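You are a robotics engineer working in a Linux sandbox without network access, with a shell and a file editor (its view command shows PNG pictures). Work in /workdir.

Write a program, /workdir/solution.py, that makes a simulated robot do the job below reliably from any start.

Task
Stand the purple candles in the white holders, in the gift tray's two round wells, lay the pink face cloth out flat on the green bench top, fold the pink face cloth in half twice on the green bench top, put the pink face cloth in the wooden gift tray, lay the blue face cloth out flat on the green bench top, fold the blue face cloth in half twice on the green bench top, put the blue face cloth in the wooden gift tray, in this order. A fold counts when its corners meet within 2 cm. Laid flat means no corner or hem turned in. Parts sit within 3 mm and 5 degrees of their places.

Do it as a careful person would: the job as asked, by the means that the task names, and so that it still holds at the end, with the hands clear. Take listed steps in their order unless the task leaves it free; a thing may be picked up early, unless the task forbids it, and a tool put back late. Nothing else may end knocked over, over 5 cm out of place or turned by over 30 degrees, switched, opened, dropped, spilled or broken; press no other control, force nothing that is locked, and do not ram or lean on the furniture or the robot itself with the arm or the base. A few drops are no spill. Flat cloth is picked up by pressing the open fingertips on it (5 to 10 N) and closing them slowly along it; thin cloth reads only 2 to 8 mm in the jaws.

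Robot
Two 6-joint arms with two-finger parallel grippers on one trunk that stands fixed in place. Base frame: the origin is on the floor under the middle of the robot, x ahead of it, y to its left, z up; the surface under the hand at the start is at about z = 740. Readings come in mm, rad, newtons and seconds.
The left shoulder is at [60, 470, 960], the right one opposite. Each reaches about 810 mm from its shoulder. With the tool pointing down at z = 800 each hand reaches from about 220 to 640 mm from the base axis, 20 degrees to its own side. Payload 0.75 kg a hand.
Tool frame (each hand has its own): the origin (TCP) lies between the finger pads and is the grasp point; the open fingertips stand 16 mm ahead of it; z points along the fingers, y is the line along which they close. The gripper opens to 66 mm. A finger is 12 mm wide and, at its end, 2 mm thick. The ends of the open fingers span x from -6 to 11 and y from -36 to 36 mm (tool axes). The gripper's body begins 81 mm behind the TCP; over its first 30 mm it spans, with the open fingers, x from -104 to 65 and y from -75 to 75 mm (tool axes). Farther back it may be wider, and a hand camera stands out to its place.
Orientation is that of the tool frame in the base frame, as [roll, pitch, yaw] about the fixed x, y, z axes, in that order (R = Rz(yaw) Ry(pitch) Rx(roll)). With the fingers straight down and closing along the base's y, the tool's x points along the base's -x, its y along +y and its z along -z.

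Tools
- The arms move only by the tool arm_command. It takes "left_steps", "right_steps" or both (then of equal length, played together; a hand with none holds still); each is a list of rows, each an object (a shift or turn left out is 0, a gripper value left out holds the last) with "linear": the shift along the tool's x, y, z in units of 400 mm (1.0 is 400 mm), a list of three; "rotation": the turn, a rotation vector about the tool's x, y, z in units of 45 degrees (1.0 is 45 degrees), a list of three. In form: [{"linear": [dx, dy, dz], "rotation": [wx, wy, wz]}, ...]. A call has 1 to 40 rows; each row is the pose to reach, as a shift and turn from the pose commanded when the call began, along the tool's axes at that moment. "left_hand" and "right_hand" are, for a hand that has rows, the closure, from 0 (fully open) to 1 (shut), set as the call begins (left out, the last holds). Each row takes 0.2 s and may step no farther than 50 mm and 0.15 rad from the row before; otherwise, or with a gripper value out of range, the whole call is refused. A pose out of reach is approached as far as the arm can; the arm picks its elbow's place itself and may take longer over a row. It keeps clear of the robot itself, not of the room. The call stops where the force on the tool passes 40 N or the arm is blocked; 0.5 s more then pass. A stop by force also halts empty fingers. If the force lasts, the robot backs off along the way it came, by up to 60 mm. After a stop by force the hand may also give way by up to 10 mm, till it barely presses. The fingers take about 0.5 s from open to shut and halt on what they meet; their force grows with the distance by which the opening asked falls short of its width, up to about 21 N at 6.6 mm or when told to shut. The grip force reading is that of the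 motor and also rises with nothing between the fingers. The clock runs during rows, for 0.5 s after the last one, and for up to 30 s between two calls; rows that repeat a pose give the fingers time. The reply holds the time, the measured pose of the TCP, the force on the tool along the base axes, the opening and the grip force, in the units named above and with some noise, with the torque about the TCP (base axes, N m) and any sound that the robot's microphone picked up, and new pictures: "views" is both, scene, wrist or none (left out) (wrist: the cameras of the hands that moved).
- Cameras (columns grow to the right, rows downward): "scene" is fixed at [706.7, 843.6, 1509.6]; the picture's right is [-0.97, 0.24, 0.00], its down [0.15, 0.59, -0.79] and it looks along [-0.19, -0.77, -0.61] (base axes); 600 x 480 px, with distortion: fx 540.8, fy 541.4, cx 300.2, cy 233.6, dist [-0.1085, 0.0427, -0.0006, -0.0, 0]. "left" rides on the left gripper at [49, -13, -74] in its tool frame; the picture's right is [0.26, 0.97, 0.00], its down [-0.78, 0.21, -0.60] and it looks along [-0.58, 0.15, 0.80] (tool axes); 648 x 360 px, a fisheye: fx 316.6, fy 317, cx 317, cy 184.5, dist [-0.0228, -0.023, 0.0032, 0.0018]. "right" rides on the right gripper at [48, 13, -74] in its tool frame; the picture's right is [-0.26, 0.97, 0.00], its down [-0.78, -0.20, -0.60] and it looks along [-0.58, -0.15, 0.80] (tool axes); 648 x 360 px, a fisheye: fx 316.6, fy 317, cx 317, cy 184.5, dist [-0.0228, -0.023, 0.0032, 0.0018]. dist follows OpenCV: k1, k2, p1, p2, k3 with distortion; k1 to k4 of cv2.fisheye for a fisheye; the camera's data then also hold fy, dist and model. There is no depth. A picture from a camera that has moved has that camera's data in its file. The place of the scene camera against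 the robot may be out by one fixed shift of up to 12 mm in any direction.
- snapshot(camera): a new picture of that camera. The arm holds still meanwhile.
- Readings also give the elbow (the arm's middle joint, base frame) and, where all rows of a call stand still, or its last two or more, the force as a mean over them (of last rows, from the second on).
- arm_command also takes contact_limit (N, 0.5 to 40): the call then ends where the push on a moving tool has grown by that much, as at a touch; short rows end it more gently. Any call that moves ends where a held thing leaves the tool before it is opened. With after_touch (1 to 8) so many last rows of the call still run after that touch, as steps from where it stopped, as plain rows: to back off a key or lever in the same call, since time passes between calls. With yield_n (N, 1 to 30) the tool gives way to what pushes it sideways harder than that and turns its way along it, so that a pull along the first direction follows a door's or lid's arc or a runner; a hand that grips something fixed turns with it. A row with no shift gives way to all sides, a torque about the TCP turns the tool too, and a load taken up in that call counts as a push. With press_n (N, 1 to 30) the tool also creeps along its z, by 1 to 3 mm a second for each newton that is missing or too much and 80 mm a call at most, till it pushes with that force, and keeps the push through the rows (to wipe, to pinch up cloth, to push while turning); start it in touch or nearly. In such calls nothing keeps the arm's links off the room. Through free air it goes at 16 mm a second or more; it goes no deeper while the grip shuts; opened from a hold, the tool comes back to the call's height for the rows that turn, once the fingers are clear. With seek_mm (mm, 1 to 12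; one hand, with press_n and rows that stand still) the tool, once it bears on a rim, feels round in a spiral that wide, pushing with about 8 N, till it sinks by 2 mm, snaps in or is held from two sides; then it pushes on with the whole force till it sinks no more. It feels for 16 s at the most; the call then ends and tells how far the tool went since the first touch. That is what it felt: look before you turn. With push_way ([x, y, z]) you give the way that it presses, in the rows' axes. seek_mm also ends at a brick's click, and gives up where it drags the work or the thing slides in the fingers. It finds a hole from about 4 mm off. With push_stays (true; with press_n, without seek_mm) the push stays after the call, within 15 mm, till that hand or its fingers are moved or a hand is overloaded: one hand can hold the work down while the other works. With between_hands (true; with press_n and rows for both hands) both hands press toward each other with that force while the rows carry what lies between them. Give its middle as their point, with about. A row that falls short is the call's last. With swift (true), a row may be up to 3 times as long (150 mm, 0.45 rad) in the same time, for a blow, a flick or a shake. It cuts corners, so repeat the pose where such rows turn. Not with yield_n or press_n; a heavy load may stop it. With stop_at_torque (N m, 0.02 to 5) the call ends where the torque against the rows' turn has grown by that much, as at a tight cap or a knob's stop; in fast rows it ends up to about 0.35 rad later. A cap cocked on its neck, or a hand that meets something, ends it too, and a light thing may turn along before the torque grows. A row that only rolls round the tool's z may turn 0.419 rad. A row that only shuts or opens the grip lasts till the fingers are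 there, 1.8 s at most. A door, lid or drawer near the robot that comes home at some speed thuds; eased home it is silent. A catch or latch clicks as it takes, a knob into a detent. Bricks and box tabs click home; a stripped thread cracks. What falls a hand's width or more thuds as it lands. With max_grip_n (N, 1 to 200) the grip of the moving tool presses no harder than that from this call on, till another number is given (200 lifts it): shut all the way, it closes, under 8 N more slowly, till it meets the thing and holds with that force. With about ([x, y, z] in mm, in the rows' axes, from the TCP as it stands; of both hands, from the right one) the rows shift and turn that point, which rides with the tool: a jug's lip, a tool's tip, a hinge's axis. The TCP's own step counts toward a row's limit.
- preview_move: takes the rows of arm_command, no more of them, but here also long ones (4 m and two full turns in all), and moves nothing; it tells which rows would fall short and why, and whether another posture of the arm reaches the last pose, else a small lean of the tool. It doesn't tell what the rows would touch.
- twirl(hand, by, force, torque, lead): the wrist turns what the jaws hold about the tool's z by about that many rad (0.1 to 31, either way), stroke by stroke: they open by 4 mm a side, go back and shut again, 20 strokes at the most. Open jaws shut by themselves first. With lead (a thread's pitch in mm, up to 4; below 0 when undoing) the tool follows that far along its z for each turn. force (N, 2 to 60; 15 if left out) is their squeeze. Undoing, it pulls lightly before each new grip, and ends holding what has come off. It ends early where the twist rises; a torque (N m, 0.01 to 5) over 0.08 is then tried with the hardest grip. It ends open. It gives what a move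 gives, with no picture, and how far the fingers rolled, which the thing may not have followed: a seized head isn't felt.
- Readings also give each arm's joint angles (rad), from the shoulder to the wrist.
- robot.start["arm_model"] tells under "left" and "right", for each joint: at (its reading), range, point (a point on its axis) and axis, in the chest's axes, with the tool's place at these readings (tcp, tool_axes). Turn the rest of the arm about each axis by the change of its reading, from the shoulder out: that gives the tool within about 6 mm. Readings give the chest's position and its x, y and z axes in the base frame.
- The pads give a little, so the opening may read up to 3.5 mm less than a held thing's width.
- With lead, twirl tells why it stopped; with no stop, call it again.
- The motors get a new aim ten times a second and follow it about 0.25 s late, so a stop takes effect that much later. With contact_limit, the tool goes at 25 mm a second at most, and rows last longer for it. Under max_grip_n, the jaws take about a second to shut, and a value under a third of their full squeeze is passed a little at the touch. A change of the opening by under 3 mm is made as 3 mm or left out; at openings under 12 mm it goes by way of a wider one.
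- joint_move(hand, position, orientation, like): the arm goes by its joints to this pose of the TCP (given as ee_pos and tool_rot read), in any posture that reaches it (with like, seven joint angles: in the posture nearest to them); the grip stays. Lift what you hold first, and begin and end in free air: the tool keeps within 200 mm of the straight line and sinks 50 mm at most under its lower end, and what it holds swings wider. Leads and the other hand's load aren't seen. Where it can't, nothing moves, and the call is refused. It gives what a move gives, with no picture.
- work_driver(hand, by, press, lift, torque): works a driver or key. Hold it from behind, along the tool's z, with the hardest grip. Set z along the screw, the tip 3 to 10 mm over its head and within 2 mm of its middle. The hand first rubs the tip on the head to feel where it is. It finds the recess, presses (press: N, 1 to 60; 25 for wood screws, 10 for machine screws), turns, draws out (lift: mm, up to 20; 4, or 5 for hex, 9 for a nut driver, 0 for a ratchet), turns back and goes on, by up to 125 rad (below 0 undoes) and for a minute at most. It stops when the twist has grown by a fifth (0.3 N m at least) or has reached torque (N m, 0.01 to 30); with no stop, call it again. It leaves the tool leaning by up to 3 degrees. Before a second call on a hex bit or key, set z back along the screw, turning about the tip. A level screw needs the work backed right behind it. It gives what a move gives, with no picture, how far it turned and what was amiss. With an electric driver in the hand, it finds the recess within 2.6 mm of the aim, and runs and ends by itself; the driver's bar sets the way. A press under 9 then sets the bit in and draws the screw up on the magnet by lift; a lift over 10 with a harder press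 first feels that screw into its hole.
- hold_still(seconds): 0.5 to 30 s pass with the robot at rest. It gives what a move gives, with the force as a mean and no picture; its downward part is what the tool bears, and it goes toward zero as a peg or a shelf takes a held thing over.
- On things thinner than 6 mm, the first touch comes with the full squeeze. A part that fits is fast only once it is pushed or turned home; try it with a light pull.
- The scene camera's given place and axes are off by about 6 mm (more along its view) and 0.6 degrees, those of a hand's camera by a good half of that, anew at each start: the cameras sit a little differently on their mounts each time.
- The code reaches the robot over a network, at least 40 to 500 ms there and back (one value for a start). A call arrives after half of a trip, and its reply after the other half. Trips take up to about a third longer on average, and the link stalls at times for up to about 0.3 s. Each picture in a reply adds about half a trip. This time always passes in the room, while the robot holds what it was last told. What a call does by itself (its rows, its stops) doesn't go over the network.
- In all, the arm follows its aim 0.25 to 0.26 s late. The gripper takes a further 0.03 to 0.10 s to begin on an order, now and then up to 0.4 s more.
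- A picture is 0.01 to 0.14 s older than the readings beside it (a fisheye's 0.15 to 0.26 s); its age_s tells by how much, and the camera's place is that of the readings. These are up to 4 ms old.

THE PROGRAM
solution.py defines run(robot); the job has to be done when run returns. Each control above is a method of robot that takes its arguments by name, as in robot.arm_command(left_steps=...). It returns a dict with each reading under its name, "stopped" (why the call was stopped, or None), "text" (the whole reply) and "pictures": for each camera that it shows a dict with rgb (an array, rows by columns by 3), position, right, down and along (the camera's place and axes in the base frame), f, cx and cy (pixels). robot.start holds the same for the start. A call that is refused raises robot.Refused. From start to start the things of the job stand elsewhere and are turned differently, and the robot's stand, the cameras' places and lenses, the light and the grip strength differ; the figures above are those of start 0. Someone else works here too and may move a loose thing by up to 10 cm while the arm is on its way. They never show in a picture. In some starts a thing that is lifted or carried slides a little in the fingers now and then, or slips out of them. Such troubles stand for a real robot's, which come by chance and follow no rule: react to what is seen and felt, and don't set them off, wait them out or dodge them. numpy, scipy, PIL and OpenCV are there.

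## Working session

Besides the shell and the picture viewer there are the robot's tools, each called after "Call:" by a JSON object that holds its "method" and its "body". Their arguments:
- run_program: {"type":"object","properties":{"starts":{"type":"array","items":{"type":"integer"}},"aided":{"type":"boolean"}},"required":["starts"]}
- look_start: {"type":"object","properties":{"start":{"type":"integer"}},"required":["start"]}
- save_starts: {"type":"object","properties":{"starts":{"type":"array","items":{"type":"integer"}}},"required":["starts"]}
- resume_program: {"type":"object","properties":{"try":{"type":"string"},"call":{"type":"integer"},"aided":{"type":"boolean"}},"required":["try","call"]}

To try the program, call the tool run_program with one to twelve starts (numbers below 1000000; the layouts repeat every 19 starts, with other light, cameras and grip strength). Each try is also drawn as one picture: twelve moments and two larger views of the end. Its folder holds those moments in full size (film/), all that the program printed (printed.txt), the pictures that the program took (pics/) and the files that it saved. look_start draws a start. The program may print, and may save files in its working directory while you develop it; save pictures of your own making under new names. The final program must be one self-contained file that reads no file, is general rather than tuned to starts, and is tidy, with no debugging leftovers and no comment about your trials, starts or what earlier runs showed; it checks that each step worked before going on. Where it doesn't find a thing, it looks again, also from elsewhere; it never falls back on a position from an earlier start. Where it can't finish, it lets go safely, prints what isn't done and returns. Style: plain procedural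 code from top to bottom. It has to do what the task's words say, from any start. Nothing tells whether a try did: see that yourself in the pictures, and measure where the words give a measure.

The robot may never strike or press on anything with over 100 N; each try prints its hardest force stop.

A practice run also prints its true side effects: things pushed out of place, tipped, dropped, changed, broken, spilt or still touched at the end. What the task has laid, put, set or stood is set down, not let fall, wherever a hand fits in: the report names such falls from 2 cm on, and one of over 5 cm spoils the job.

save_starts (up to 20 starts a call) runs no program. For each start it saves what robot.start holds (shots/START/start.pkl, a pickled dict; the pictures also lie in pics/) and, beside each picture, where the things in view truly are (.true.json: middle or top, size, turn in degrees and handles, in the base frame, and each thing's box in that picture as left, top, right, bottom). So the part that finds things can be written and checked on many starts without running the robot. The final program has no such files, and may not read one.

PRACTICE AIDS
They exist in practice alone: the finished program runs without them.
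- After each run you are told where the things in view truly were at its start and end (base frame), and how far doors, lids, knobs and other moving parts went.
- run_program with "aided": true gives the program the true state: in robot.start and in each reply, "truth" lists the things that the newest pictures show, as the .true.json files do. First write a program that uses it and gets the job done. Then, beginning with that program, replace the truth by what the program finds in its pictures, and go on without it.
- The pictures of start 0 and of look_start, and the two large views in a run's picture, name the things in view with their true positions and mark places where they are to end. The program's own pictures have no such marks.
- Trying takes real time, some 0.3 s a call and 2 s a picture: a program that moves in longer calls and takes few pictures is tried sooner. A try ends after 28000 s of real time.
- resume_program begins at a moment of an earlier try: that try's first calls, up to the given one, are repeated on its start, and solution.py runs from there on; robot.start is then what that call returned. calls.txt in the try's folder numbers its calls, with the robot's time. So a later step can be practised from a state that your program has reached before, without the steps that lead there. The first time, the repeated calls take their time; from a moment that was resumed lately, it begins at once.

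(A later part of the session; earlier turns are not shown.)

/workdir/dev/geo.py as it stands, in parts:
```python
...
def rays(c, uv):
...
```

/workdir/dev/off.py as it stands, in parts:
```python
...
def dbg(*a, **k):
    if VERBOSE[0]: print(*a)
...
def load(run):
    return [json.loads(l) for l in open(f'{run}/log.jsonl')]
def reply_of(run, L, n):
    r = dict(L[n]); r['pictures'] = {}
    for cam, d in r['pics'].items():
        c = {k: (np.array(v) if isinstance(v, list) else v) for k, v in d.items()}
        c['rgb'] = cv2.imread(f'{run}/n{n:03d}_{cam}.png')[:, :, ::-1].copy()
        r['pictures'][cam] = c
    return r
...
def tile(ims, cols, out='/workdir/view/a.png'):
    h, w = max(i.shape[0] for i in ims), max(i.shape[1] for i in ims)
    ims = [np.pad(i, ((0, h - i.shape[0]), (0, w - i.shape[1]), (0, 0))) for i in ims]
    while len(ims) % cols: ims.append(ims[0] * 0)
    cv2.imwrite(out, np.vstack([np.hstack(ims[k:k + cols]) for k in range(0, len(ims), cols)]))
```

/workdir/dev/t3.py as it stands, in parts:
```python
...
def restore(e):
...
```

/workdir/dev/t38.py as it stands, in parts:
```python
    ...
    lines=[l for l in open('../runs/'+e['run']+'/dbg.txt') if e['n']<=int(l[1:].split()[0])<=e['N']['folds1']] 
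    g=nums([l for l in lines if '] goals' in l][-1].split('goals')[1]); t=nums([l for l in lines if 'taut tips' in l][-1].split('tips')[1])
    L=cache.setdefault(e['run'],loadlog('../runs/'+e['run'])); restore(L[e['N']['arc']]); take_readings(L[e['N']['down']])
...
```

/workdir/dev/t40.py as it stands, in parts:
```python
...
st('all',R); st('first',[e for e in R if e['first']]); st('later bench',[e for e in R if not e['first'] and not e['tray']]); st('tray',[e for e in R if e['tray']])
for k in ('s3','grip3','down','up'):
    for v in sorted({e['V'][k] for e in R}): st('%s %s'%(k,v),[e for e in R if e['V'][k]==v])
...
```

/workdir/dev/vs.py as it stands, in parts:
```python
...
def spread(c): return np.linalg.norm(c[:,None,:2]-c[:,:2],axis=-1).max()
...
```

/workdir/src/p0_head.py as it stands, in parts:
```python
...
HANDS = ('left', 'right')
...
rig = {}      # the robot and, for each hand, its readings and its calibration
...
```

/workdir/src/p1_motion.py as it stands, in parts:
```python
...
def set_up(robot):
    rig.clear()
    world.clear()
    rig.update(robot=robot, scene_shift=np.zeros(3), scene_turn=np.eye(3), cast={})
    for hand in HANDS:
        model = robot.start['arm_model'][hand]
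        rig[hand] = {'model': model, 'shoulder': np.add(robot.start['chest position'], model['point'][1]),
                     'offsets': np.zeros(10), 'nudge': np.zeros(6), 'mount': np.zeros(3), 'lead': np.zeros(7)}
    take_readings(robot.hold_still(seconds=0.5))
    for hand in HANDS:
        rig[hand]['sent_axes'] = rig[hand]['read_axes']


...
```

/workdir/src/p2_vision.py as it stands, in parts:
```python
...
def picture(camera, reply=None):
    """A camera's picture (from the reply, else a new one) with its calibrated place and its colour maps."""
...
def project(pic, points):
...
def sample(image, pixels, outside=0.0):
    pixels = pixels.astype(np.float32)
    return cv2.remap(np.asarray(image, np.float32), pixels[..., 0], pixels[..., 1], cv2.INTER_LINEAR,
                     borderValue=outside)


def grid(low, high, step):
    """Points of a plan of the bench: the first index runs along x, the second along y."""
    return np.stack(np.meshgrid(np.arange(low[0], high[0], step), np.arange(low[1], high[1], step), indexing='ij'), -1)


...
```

```bash
cd /workdir/dev; cat t42.py; grep -h -B1 'TRUTH arc2' ../runs/038*/dbg.txt | grep sight | awk '{print $NF}' | tr '\n' ' '; grep -h 'TRUTH arc2' ../runs/038_start{25,32,35,36}/dbg.txt | cut -c1-90
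```

```text
from t3 import *
import vs2, re
run='../runs/'+sys.argv[1]; L=load(run); ims=[]
def nums(s): return np.array([float(v) for v in re.findall(r'-?\d+\.?\d*',s)])
D=open(run+'/dbg.txt').read().split('\n')
for a in sys.argv[3:]:
    n=int(a[:-1]); cam={'l':'left','r':'right'}[a[-1]]
    restore(L[n]); pic=picture(cam,reply_of(run,L,n)); Z=1
    im=np.clip(255*(pic['rgb'][:,:,::-1]/255.)**0.75,0,255).astype(np.uint8).copy()
    for t in L[n].get('truth') or []:
        if 'cloth' in t['name']:
            for p in project(pic,np.array(t['own_corners'])): cv2.circle(im,(int(p[0]*Z),int(p[1]*Z)),3,(0,255,255),1)
    for l in D:
        if l.startswith('[%d '%n) and 'quiet sight '+cam in l:
            v=nums(l.split(cam)[1]); 
            for q,col in ((v[:2],(0,0,255)),(v[:2]+v[2:4],(255,255,255))):
                p=project(pic,at_height(q,3.0)); cv2.drawMarker(im,(int(p[0]*Z),int(p[1]*Z)),col,0,10,1)
    cv2.putText(im,a,(5,350),0,0.6,(255,255,255),2); ims.append(im)
tile(ims,int(sys.argv[2]))
0.50 0.53 0.49 0.49 0.49 0.49 0.49 0.49 0.54 0.64 0.50 0.55 0.49 0.49 0.49 0.60 0.49 0.49 0.50 0.49 0.37 0.47 0.90 0.52 0.55 0.54 0.53 0.49 0.47 0.22 0.48 0.49 0.97 0.48 0.49 0.47 0.49 0.49 0.49 0.48 0.49 [203 470s] TRUTH arc2 pink 277,48,8 299,140,85 277,126,90 288,44,10 sides [95, 26, 83, 12]
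[276 664s] TRUTH arc2 pink 269,115,83 292,37,17 274,47,4 300,142,77 sides [81, 21, 98, 41]
[374 924s] TRUTH arc2 blue 277,113,76 298,130,84 287,39,8 301,40,17 sides [27, 92, 14, 77]
[459 1153s] TRUTH arc2 blue 283,31,8 296,28,12 267,100,73 281,127,82 sides [13, 78, 30, 96
[206 536s] TRUTH arc2 pink 302,120,94 311,49,21 309,39,6 316,146,87 sides [72, 10, 107, 30
[293 815s] TRUTH arc2 blue 317,48,9 311,59,17 312,130,88 322,151,73 sides [13, 71, 23, 103
[397 1136s] TRUTH arc2 blue 268,102,81 281,33,19 281,33,5 297,131,73 sides [70, 0, 99, 41]
[188 401s] TRUTH arc2 pink 313,52,20 307,50,11 311,138,85 294,107,78 sides [6, 88, 35, 58]
[262 590s] TRUTH arc2 pink 289,113,75 303,136,77 293,49,3 297,53,20 sides [27, 88, 6, 61] 
[382 902s] TRUTH arc2 blue 290,117,87 286,100,84 293,44,17 290,44,7 sides [17, 56, 3, 73] 
[455 1084s] TRUTH arc2 blue 277,133,79 265,106,78 278,52,13 268,46,9 sides [30, 56, 12, 87
[178 367s] TRUTH arc2 pink 265,107,89 279,45,21 282,37,7 294,120,90 sides [64, 9, 84, 32] 
[275 628s] TRUTH arc2 pink 283,120,81 276,37,7 274,45,22 262,98,88 sides [83, 8, 54, 30] s
[352 828s] TRUTH arc2 blue 286,97,90 295,42,20 297,35,4 307,128,74 sides [56, 7, 94, 37] s
[436 1054s] TRUTH arc2 blue 308,128,78 294,48,3 288,56,24 306,123,89 sides [81, 10, 69, 5]
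```

```bash
cd /workdir/dev; python3 t42.py 038_start25 2 203l 374l; cp ../view/a.png ../view/b.png; python3 t42.py 038_start35 2 188l 382l; python3 -c "
import cv2,numpy as np
cv2.imwrite('../view/a.png',np.vstack([cv2.imread('../view/b.png'),cv2.imread('../view/a.png')]))"
```

```text
(no output)
```

View /workdir/view/a.png

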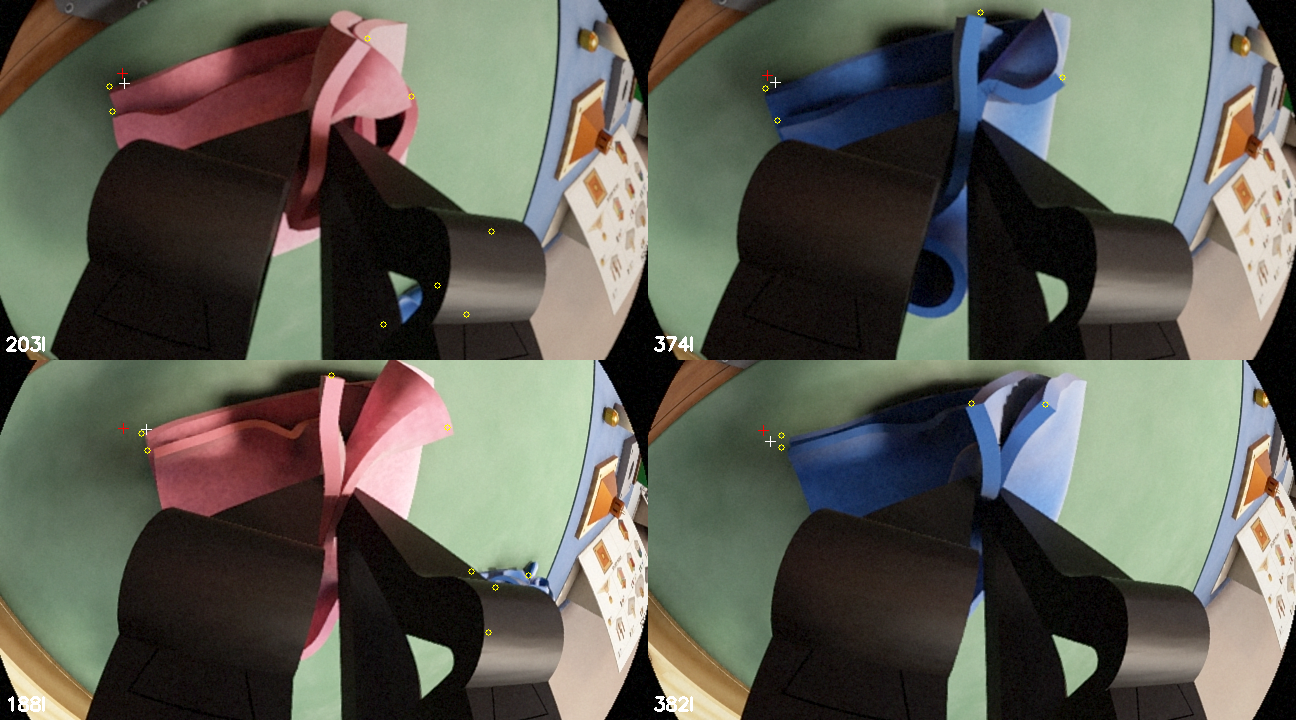

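```bash
cd /workdir/dev; cat > t53.py <<'E'
from t3 import *
ims=[]
for run in ('038_start25','038_start35'):
  L=load('../runs/'+run)
  for hand in HANDS:
    for lo,hi in ((0,9),(25,35),(60,70)):
        ns=[n for n,e in enumerate(L) if hand in e['pics'] and lo<=e[hand+'_width']<=hi and n>0][:25]
        if not ns: ims.append(np.zeros((200,420,3),np.uint8)); continue
        acc=[]
        for n in ns:
            restore(L[n]); pic=picture(hand,reply_of('../runs/'+run,L,n))
            g=grid((0.0,-2.1),(2.0,2.1),0.01); rays=np.stack([-g[...,0],g[...,1],np.ones(g.shape[:2])],-1)
            acc.append(sample(pic['rgb'][:,:,::-1],project(pic,pic['position']+100*rays@rig[hand]['axes'].T)))
        im=np.clip(255*(np.percentile(acc,80,axis=0)/255)**0.6,0,255).astype(np.uint8).copy()
        for r in (42,60,80,100): im[r,::3]=(0,255,255)
        for c in range(10,420,50): im[::3,c]=(255,255,255)
        ims.append(im)
tile(ims,3)
E
python3 t53.py
```

```text
(no output)
```

View /workdir/view/a.png

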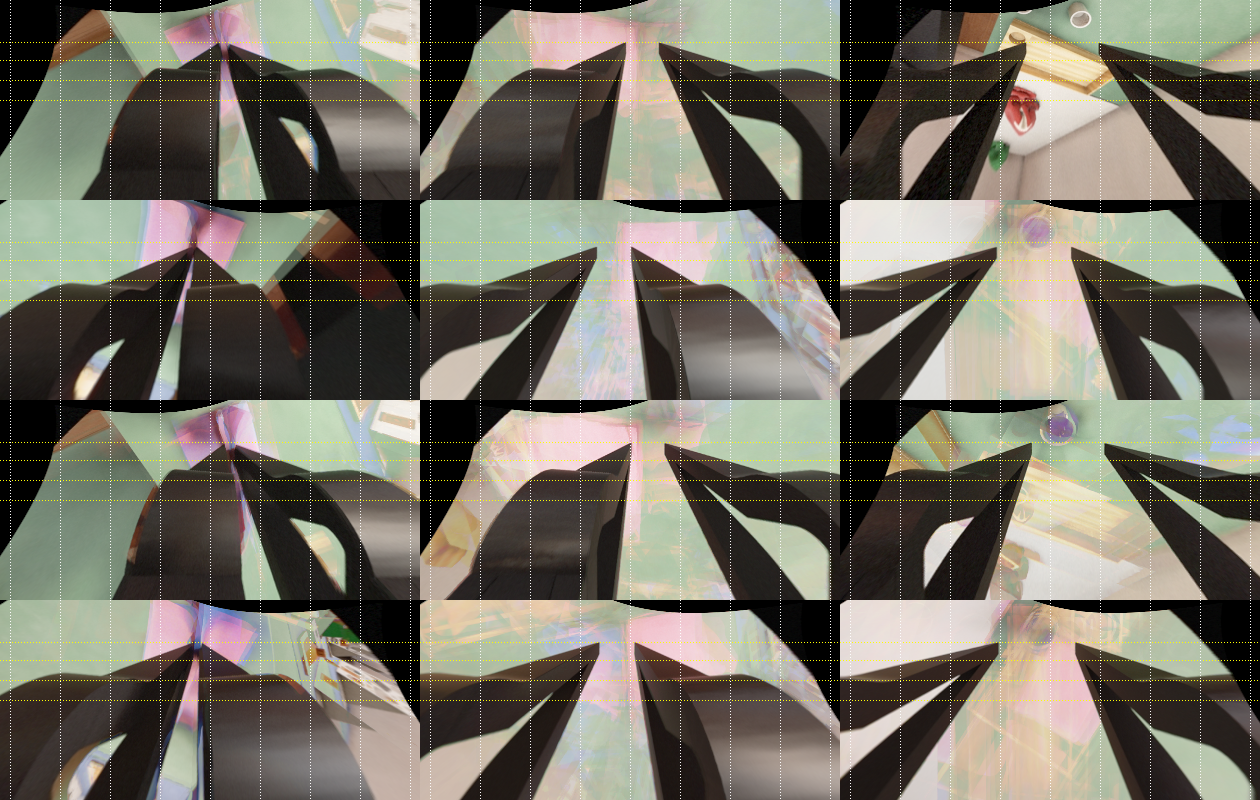

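```bash
cd /workdir/dev; cat > t54.py <<'E'
from t3 import *
import vs2, re
np.set_printoptions(precision=1, suppress=True, linewidth=220)
F,S=vs2.load(sys.argv[1])
def nums(s): return np.array([float(v) for v in re.findall(r'-?\d+\.?\d*',s)])
X=[]; cache={}
for e in F:
    if 'folds1' not in e or 'down' not in e: continue
    lines=[l for l in open('../runs/'+e['run']+'/dbg.txt') if e['n']<=int(l[1:].split()[0])<=e['N']['folds1']]
    g=nums([l for l in lines if '] goals' in l][-1].split('goals')[1]); t=nums([l for l in lines if 'taut tips' in l][-1].split('tips')[1])
    for i,(h,top,low) in enumerate((('left',2,3),('right',1,0))):
        s=[nums(l.split(h)[1]) for l in lines if 'quiet sight '+h in l]
        if len(s)!=3: continue
        far,near,goal=[v[:2]+v[2:4] for v in s]
        p=[l for l in lines if 'pinched '+h in l][-1]; z=float(p.split(' z ')[1].split()[0]); w=float(p.split()[-1]); off=nums(p.split(' z ')[1])[1:4]
        c=e['folds1']; err=(c[top]-c[low])[:2]; taut=t[3*i:3*i+3]
        X.append(np.r_[int(e['run'][9:]),i,err,far-e['flat'][top,:2],near-e['flat'][top,:2],goal-e['arc'][low,:2],z,w,off[:2],g[4+i],257-(taut[0]-e['taut'][low,0]),e['V']['slack'],s[2][4],e['taut'][low,0]-e['flat'][low,0],e['taut'][top,2]])
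X=np.array(X); np.save('f1.npy',X)
names='st i ex ey farx fary nearx neary goalx goaly z w offx offy g gtrue slack score pulled topz'.split()
for i in (0,1):
    print(' '.join('%6s'%n for n in names))
    Y=X[(X[:,1]==i)&(abs(X[:,2])<25)]
    for s in np.unique(Y[:,0]): print(' '.join('%6.1f'%v for v in Y[Y[:,0]==s].mean(0)))
    print(' '.join('%6.2f'%v for v in np.corrcoef(Y.T+1e-9*np.random.randn(*Y.T.shape))[2]))
    print(' '.join('%6.2f'%v for v in np.corrcoef(Y.T+1e-9*np.random.randn(*Y.T.shape))[3]))
    for tgt,cols in ((2,['nearx','goalx']),(2,['nearx','goalx','g','w']),(2,['nearx','goalx','g','w','z']),(2,['g','w','z']),(3,['slack','neary','goaly']),(3,['slack','neary','goaly','g','w'])):
        A=np.c_[Y[:,[names.index(c) for c in cols]],np.ones(len(Y))]; b=np.linalg.lstsq(A,Y[:,tgt],rcond=None)[0]
        print(names[tgt],dict(zip(cols+['1'],b.round(2).tolist())),'sd %.1f -> %.1f'%(Y[:,tgt].std(),(Y[:,tgt]-A@b).std()))
E
python3 t54.py 038
```

```text
    st      i     ex     ey   farx   fary  nearx  neary  goalx  goaly      z      w   offx   offy      g  gtrue  slack  score pulled   topz
  25.0    0.0    2.8  -15.2   -0.1   -0.9    0.7   -1.4   -1.5   -0.8    2.6    3.6    0.9   -5.1   24.5   26.2   22.5    1.0   33.5   13.5
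  30.0    0.0   -1.3  -13.7    0.6   -2.7    3.3   -3.7   -4.2   -1.0    4.6    4.0    0.7   -5.2   22.3   26.3   21.7    0.9   37.3   10.7
  32.0    0.0    0.3   -7.0   -0.9   -1.2   -0.2   -1.6   -3.5   -0.6    3.5    4.1    3.6   -5.2   24.3   29.2   15.0    0.9   29.0    7.0
  34.0    0.0    0.5   -8.8   -0.6    0.3    1.4   -1.2   -1.0   -0.7    2.7    4.6    0.0   -4.4   24.5   25.3   17.5    1.0   29.8    6.0
  35.0    0.0    2.0  -19.0   -1.5   -2.7   -1.0   -2.7   -5.7   -3.3    2.8    3.7    1.2   -4.1   22.2   27.8   25.0    1.0   33.8   12.8
  36.0    0.0    1.5   -4.0   -3.6   -0.2   -3.3   -2.7   -5.9   -2.7    1.8    3.8    2.5   -6.3   29.0   34.7   17.5    0.9   33.5   10.2
  37.0    0.0    4.5   -9.5    3.8   -2.6    4.8   -3.1    2.2   -3.4    1.8    3.5    1.4   -5.8   26.0   28.3   15.0    0.9   36.5   13.5
  38.0    0.0   -5.5  -18.5    2.0   -2.5    3.0   -3.5   -1.2   -3.9    1.8    3.5    1.8   -4.4   22.0   23.9   25.0    1.0   32.5    7.0
  39.0    0.0   -1.2   -8.2   -0.7   -4.0    1.1   -4.2   -2.3   -3.8    2.9    3.9    2.1   -5.4   24.6   27.2   23.0    1.0   34.6    7.2
  40.0    0.0    5.0   -8.0    1.0   -7.3    2.0   -4.3   -1.9   -3.9    3.4    3.1    4.4   -6.6   22.0   24.1   15.0    0.9   32.0   27.0
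  42.0    0.0   -6.0  -13.0    0.1   -3.2    1.1   -2.2   -1.8   -3.5    3.0    3.9    1.9   -3.3   24.3   25.6   18.3    1.0   30.0    5.3
  50.0    0.0    2.8   -6.0   -3.8   -1.7   -3.4   -3.1   -5.8   -3.4    2.0    3.3    1.9   -5.2   24.6   31.8   19.0    1.0   31.6    9.0
 -0.04   0.03   1.00   0.23  -0.22   0.05  -0.16  -0.12   0.02   0.19  -0.12  -0.29   0.12  -0.36  -0.10   0.13  -0.14  -0.16  -0.04   0.27
  0.35  -0.13   0.23   1.00  -0.40   0.06  -0.37  -0.20  -0.23  -0.08  -0.06   0.05   0.40  -0.38   0.46   0.55  -0.55  -0.35  -0.07  -0.23
ex {'nearx': -0.56, 'goalx': 0.4, '1': 1.83} sd 4.2 -> 4.1
ex {'nearx': -0.5, 'goalx': 0.4, 'g': -0.11, 'w': -1.77, '1': 11.14} sd 4.2 -> 3.9
ex {'nearx': -0.5, 'goalx': 0.4, 'g': -0.11, 'w': -1.76, 'z': -0.0, '1': 11.14} sd 4.2 -> 3.9
ex {'g': -0.06, 'w': -2.03, 'z': -0.51, '1': 11.15} sd 4.2 -> 4.0
ey {'slack': -0.65, 'neary': -0.87, 'goaly': -0.33, '1': -0.81} sd 5.6 -> 4.5
ey {'slack': -0.55, 'neary': -0.85, 'goaly': -0.14, 'g': 0.63, 'w': -0.87, '1': -14.4} sd 5.6 -> 4.1
    st      i     ex     ey   farx   fary  nearx  neary  goalx  goaly      z      w   offx   offy      g  gtrue  slack  score pulled   topz
  25.0    1.0   13.5    1.5    3.2   -0.4    3.8    1.6    2.7    2.0    1.6    2.9    3.1    7.4   27.2   26.6   22.5    1.0   33.5   15.5
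  30.0    1.0   -1.2    6.2   -1.0    1.3   -1.7    1.3   -2.5    2.2   -1.8    3.8    1.0    4.7   23.8   27.2   20.0    1.0   35.5   15.0
  32.0    1.0   -1.7    8.3    2.3    4.8    2.3    4.8   -0.6    6.5    1.8    4.4   -0.3    3.4   24.7   26.9   15.0    0.9   32.0   10.0
  34.0    1.0   -4.2    3.5   -0.9    4.7    0.6    5.2   -2.6    4.5    0.9    4.9    1.3    2.2   24.2   29.1   17.5    1.0   36.8   16.8
  35.0    1.0    4.0    6.8    1.7    4.1    2.9    5.1   -1.5    3.3    3.3    3.7    3.9    6.0   22.5   25.8   25.0    0.9   28.8    7.2
  36.0    1.0   -3.8   10.2    2.6    2.1    3.6    3.1   -0.3    6.1    0.8    3.9   -0.4    1.2   24.2   25.1   17.5    0.9   36.0    5.0
  37.0    1.0    4.0    0.0    5.1   12.2    5.6    9.2    2.5    7.0    1.4    2.8   -1.6    3.5   25.0   22.2   15.0    1.0   36.0   23.0
  38.0    1.0    8.5    0.0    6.2    1.3    6.2    3.8    5.0    4.0    7.4    3.7    1.5    5.2   27.0   24.9   25.0    1.0   36.0    4.0
  39.0    1.0   -5.2    8.8   -2.0    2.1   -2.4    3.3   -4.7    2.6    1.4    3.6    0.6    3.5   23.0   28.5   23.0    1.0   34.4    9.6
  40.0    1.0   14.0   -2.0    6.1    3.2    7.1    4.2    3.2    3.6    4.8    2.6    1.6    9.7   26.0   20.5   15.0    0.9   29.0    3.0
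  42.0    1.0    1.0    1.7   -2.3    1.5   -1.7    2.8   -5.0    1.8    0.9    4.2    1.2    6.8   25.3   31.3   18.3    1.0   35.3    9.7
  50.0    1.0   -6.0    5.6   -1.4    0.6   -1.2    0.4   -1.2   -2.0   -2.3    3.6    0.7    3.7   27.0   29.2   19.0    1.0   36.8   15.2
 -0.48   0.13   1.00  -0.53   0.60  -0.04   0.57   0.13   0.63   0.08   0.51  -0.46   0.38   0.62   0.29  -0.23   0.11   0.06  -0.22  -0.01
  0.05   0.00  -0.53   1.00  -0.32  -0.21  -0.27  -0.21  -0.39   0.15  -0.20   0.24  -0.15  -0.56  -0.27  -0.04   0.30  -0.18  -0.13  -0.25
ex {'nearx': 0.41, 'goalx': 1.19, '1': 1.11} sd 7.0 -> 5.4
ex {'nearx': 0.76, 'goalx': 0.54, 'g': 0.3, 'w': -2.24, '1': 0.86} sd 7.0 -> 4.9
ex {'nearx': 0.19, 'goalx': 0.68, 'g': 0.34, 'w': -2.19, 'z': 1.0, '1': -0.49} sd 7.0 -> 4.6
ex {'g': 0.57, 'w': -2.69, 'z': 1.53, '1': -5.33} sd 7.0 -> 5.0
ey {'slack': 0.36, 'neary': -0.86, 'goaly': 0.85, '1': -1.69} sd 5.2 -> 4.4
ey {'slack': 0.38, 'neary': -1.03, 'goaly': 0.8, 'g': -0.52, 'w': 1.21, '1': 7.02} sd 5.2 -> 4.0
```

```bash
cd /workdir/dev; sed -i "s/for k in ('s3','grip3','down','up'):/for k in ('s3','grip3','rel'):/; s/^st('all',R);.*/st('all',R)/" t40.py; python3 t40.py 038 | sed 's/0.9 0.65 //' | cut -c1-170; cat > t55.py <<'E'
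from vs2 import *
np.set_printoptions(precision=1, suppress=True, linewidth=200)
F,S=load(sys.argv[1]); X=[]
for e in F:
    if 'folds2' not in e or spread(e['folds2'])>30: continue
    a,c=e['folds1'][:,:2],e['folds2'][:,:2]
    X.append(np.r_[e['V']['slack'],a[1]-a[0],a[2]-a[3],c[1]-c[0],c[2]-c[3],(c[2]+c[3]-c[0]-c[1])/2,(c[1]+c[2]-c[0]-c[3])/2,e['w']])
X=np.array(X); print('slack eR eL | fr-nr fl-nl | top-bottom | inner-outer w')
for s in np.unique(X[:,0]): Y=X[X[:,0]==s]; print(len(Y),Y.mean(0),'\n  ',Y.std(0))
print('dR',(X[:,5:7]-X[:,1:3]).mean(0),(X[:,5:7]-X[:,1:3]).std(0),'dL',(X[:,7:9]-X[:,3:5]*[1,-1]).mean(0),(X[:,7:9]-X[:,3:5]*[1,-1]).std(0))
E
python3 t55.py 038
```

```text
all          n38 mean [ 2.2  5.1  1.3 -1.7  0.6 -1.3 -4.1 -2.1] sd [4.7 3.1 2.3 3.1 2.6 2.  2.  2.9] rms sd 3.0 dspread 3.4
s3 D         n14 mean [ 4.6  4.3  0.4 -2.6 -0.1 -0.3 -4.9 -1.4] sd [2.1 1.9 2.1 2.2 2.2 1.2 1.1 1.7] rms sd 1.9 dspread 2.7
s3 E         n 9 mean [ 4.2  4.8  1.8 -1.9 -1.1 -1.9 -4.9 -1. ] sd [3.  1.9 1.8 3.6 1.5 1.9 2.1 2.8] rms sd 2.4 dspread 2.8
s3 K         n15 mean [-1.1  6.   1.9 -0.8  2.1 -1.9 -2.9 -3.4] sd [5.3 4.2 2.4 3.4 2.7 2.3 1.9 3.4] rms sd 3.4 dspread 4.5
grip3 9.0    n23 mean [ 1.8  5.   1.5 -2.2  0.7 -0.9 -4.1 -1.9] sd [5.6 3.6 2.1 2.8 3.  2.  2.1 2.6] rms sd 3.2 dspread 3.3
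grip3 200.0  n15 mean [ 2.8  5.2  1.1 -0.9  0.3 -1.9 -4.2 -2.4] sd [2.9 2.1 2.5 3.4 1.8 2.  1.8 3.3] rms sd 2.5 dspread 3.5
rel 0.42     n15 mean [ 1.9  4.3  1.1 -2.1  1.2 -0.7 -4.2 -1.5] sd [3.3 2.2 2.2 2.3 2.4 2.1 1.7 2.6] rms sd 2.4 dspread 3.9
rel 0.6      n23 mean [ 2.4  5.6  1.5 -1.4  0.2 -1.7 -4.1 -2.5] sd [5.5 3.5 2.3 3.5 2.7 1.8 2.1 3. ] rms sd 3.2 dspread 3.1
D 9          n 9 mean [ 4.5  4.2  0.8 -2.5 -0.4 -0.4 -4.9 -1.3] sd [2.3 2.1 1.8 2.2 2.4 1.3 0.9 1.8] rms sd 1.9 dspread 3.7
D 200        n 5 mean [ 4.7  4.7 -0.3 -2.8  0.5 -0.1 -4.9 -1.8] sd [1.6 1.4 2.4 2.2 1.7 1.  1.4 1.4] rms sd 1.7 dspread 0.8
E 9          n 6 mean [ 4.   5.1  1.7 -2.2 -1.  -2.1 -4.8 -0.8] sd [3.  1.9 1.7 3.2 1.6 2.2 2.5 2.2] rms sd 2.4 dspread 1.8
E 200        n 3 mean [ 4.4  4.2  2.1 -1.2 -1.2 -1.5 -5.2 -1.5] sd [3.  1.9 1.8 4.1 1.2 0.2 0.4 3.6] rms sd 2.4 dspread 4.6
K 9          n 8 mean [-2.8  6.   2.2 -1.9  3.2 -0.7 -2.7 -3.4] sd [6.6 5.3 2.4 3.1 2.9 2.  1.9 3. ] rms sd 3.7 dspread 4.1
K 200        n 7 mean [ 0.7  6.1  1.6  0.6  0.9 -3.4 -3.1 -3.3] sd [2.  2.3 2.4 3.1 1.6 1.7 1.8 3.8] rms sd 2.5 dspread 5.0
25 209 T D 9 |  -6, -1   5, -5   0,  0   1,  7 |   9,  2   1, -3  -4,  2  -5, -1 | z [8, 14, 23, 29] 13 18
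25 282 T K 200 |  -5,  2  10, -8  -2,  1  -2,  5 |   2,  3   2,  2   0, -2  -3, -2 | z [10, 12, 17, 26] 19 21
25 380 T K 9 |  -5, -2   6, -1   0, -2  -2,  7 |  -3,  3   2,  0   3,  0  -2, -2 | z [8, 14, 20, 26] 12 17
25 465 T K 9 |  -6,  0   6, -3   3, -4  -3,  7 |  -1,  1   0,  0   4,  0  -4, -1 | z [9, 11, 18, 27] 14 18
30 286 T E 200 |   2, -3  -2,  1   1, -6  -1,  7 |   6,  6   0, -2  -1, -1  -5, -3 | z [8, 12, 21, 28] 14 16
30 361 T K 9 |  -2, -7  -8,  0   3, -3   6,  9 |   1,  4   0, -4   0,  0  -3,  0 | z [9, 19, 22, 27] 19 17
30 457 T K 9 |  -2, -1   0, -6  -2, -2   6, 10 |   0,  5   2, -1   0, -2  -2, -2 | z [8, 11, 17, 28] 18 16
32 212 T D 200 |  -1, -2  -2,  6   7,-10  -2,  6 |   3,  6  -1, -4   0,  0  -2, -1 | z [10, 18, 23, 23] 19 19
32 299 T E 9 |   0, -4  -7,  5   8,-10   0,  9 |   2,  3  -1, -5   0,  0  -1,  2 | z [8, 10, 20, 25] 22 24
32 403 T K 9 |   2, -3   0, -3  -2,  0   0,  6 |   0,  7   2, -4   1, -3  -4,  0 | z [8, 14, 19, 30] 10 15
34 213 T D 200 |   3, -4  -4,  1   1, -7   0,  9 |   7,  4  -2,  1   0, -1  -5, -3 | z [8, 11, 18, 28] 17 16
34 325 T D 9 |   3, -3   1, -4  -5,  2   1,  6 |   1,  4   3, -4   0, -1  -4,  1 | z [8, 16, 17, 28] 11 18
34 401 T D 9 |   5, -3   0, -2  -3, -4  -1, 10 |   4,  6   1,  0   0, -2  -6, -4 | z [8, 13, 19, 23] 15 18
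34 485 T E 9 |   1, -2  -2, -3  -2, -4   2, 10 |   7,  4   4, -1  -2, -1  -9, -2 | z [8, 9, 18, 31] 15 16
35 194 T K 200 |   0,  0   5,  0   0,  0  -5,  0 |  -2,  7   2,  0   1, -5   0, -2 | z [11, 13, 19, 23] 11 14
35 268 T E 9 |  -1, -1  -1,  3   3,  0  -1, -1 |   5,  2   1, -4  -2,  0  -3,  0 | z [8, 14, 20, 31] 6 9
35 388 T D 9 |   3, -3   6, -6  -3, -3  -5, 12 |   3,  0   3,  0  -1,  1  -4,  0 | z [8, 13, 11, 28] 21 26
35 461 T E 200 |  -3, -3  11, -5  -3,  5  -4,  3 |   6,  2   2,  4  -2, -1  -5, -4 | z [8, 13, 11, 22] 18 24
36 184 T D 9 |   5,  0   0,  5  -3,-11  -1,  4 |   3,  5  -2, -3   3,  0  -5, -2 | z [8, 11, 12, 25] 17 19
36 281 T K 200 |   6,  2   1,  5  -6, -9  -2,  2 |   0,  9  -1,  5   3, -5  -2, -9 | z [8, 12, 8, 22] 17 26
36 358 T D 200 |   3,  2  -2,  8   2,-12  -3,  2 |   4,  3  -1, -4   3,  1  -6,  0 | z [8, 16, 13, 28] 21 21
36 442 T D 200 |   3, -4  -7,  3   0, -7   4,  8 |   5,  6  -1, -2   0,  0  -5, -2 | z [8, 12, 22, 27] 15 18
37 436 T K 200 |  -6,  0  -1,  3   9,-11  -2,  7 |   3,  9   0,  1   1, -2  -3, -8 | z [10, 15, 17, 29] 22 27
38 166 T D 9 |  -5, -5   0, -6   2,  4   2,  7 |   4,  4   1, -2  -2,  0  -3,  0 | z [8, 14, 29, 37] 14 15
38 324 T E 9 |  -2,  1   8, -9  -9,  3   3,  5 |   8,  5   0,  4  -2, -4  -5, -4 | z [8, 8, 19, 30] 20 20
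39 159 T K 200 |   5, -5   0,  3  -4, -4  -1,  6 |  -1,  5  -1,  2   3, -4  -1, -2 | z [8, 13, 16, 24] 12 14
39 243 T D 200 |   3, -6   0, -4   1, -4  -4, 14 |   2,  3   4, -2  -1,  0  -5,  0 | z [8, 13, 23, 27] 21 24
39 319 T D 9 |   5, -6   1, -3  -4, -3  -3, 12 |   5,  5  -1,  0   0, -2  -5, -3 | z [8, 12, 17, 26] 20 22
39 418 T E 9 |   6, -5   2, -3  -7,  1  -1,  7 |   2,  7   3, -2   1, -5  -6,  0 | z [8, 12, 18, 25] 14 16
39 520 T D 9 |   8, -5  -1,  1  -4, -4  -3,  8 |   6,  5   0, -6   0,  0  -5,  1 | z [8, 12, 17, 27] 17 25
40 311 T K 9 |  -7,  4   6, -1   5, -8  -4,  5 |   0,  0   0,  2   3,  3  -3, -6 | z [8, 15, 21, 26] 17 18
42 225 T K 200 |   1, -2   0, -6  -1,  3   1,  5 |   0,  3   5, -5  -1,  0  -4,  1 | z [8, 12, 23, 28] 11 19
42 352 T E 9 |   0, -3   0, -3  -1,  0   3,  6 |   0,  7   2, -5   0, -2  -3,  0 | z [9, 14, 21, 29] 9 14
42 489 T K 200 |   3, -1   1, -4  -6,  1   2,  4 |   2,  4   3, -2   0, -3  -6,  0 | z [8, 12, 18, 29] 9 14
50 152 T K 9 |   1,  2  -2,  4   0,-10   0,  2 |  -1,  8   2,  0   2,  0  -3, -6 | z [8, 12, 11, 25] 15 22
50 236 T E 200 |  -4,  0   0, -4   0,  2   5,  2 |   0,  3   4, -5   0, -1  -4,  3 | z [8, 12, 22, 30] 10 16
50 312 T D 9 |   2,  1  -4,  6   3,-13   0,  4 |   1,  6   0, -2   2,  0  -3, -2 | z [8, 14, 23, 28] 21 22
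50 440 T K 9 |   7, -1  -6,  4  -2,-11   0,  9 | -20, 18   8, -7  10, -2   2, -7 | z [8, 10, 12, 24] 21 36
slack eR eL | fr-nr fl-nl | top-bottom | inner-outer w
20 [ 15.   -0.5   3.4   1.   -7.5  -2.1   1.8   1.4 -13.8   0.8   0.6  -0.4  -6.    7. ] 
   [0.  7.1 5.2 3.9 3.8 7.1 5.2 6.3 5.4 4.4 6.1 5.4 1.9 1.3]
19 [ 25.    1.6   6.4  -0.7 -14.2   2.2   0.6  -1.1  -7.2  -2.3   4.9   0.6  -3.3   6.4] 
   [0.  6.8 4.4 3.7 5.2 7.3 4.6 4.7 5.7 5.4 4.4 4.8 2.8 1. ]
dR [-0.5 -3.6] [2.5 3.4] dL [  0.  -21.4] [4.  4.6]
```

```bash
cd /workdir; ls; wc -l src/*.py dev/x5.py dev/wrap.py; cat build.sh; cp -r src src_038
```

```text
__pycache__
build.sh
dev
last.sh
pics
runs
sheet.py
shots
solution.py
src
src_029
src_031
src_036
src_037
start0
tools_sheet.py
view
   56 src/p0_head.py
  238 src/p1_motion.py
  368 src/p2_vision.py
  338 src/p3_parts.py
  128 src/p4_seecloth.py
  428 src/p5_cloth.py
   95 dev/x5.py
   93 dev/wrap.py
 1744 total
#!/bin/bash
# usage: build.sh experiment.py [run call]   (dev build with logging)
cd /workdir; cat src/p*.py $1 dev/wrap.py > solution.py
if [ -n "$2" ]; then python3 - "$2" "$3" >> solution.py <<'PY'
import sys, json, pickle
run, n = 'runs/' + sys.argv[1], int(sys.argv[2])
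L = [json.loads(l) for l in open(run + '/log.jsonl')]
e = [x for x in L[:n + 1] if 'rig' in x][-1]
s = int(run.split('start')[1].split('_')[0])
model = e['rig']['left'].get('model') and {h: e['rig'][h]['model'] for h in ('left', 'right')} or pickle.load(open(f'shots/{s % 19}/start.pkl', 'rb'))['arm_model']
print('STATE = ' + repr({'rig': e['rig'], 'world': e['world'], 'model': model}))
PY
fi
python3 -m py_compile solution.py && date
```

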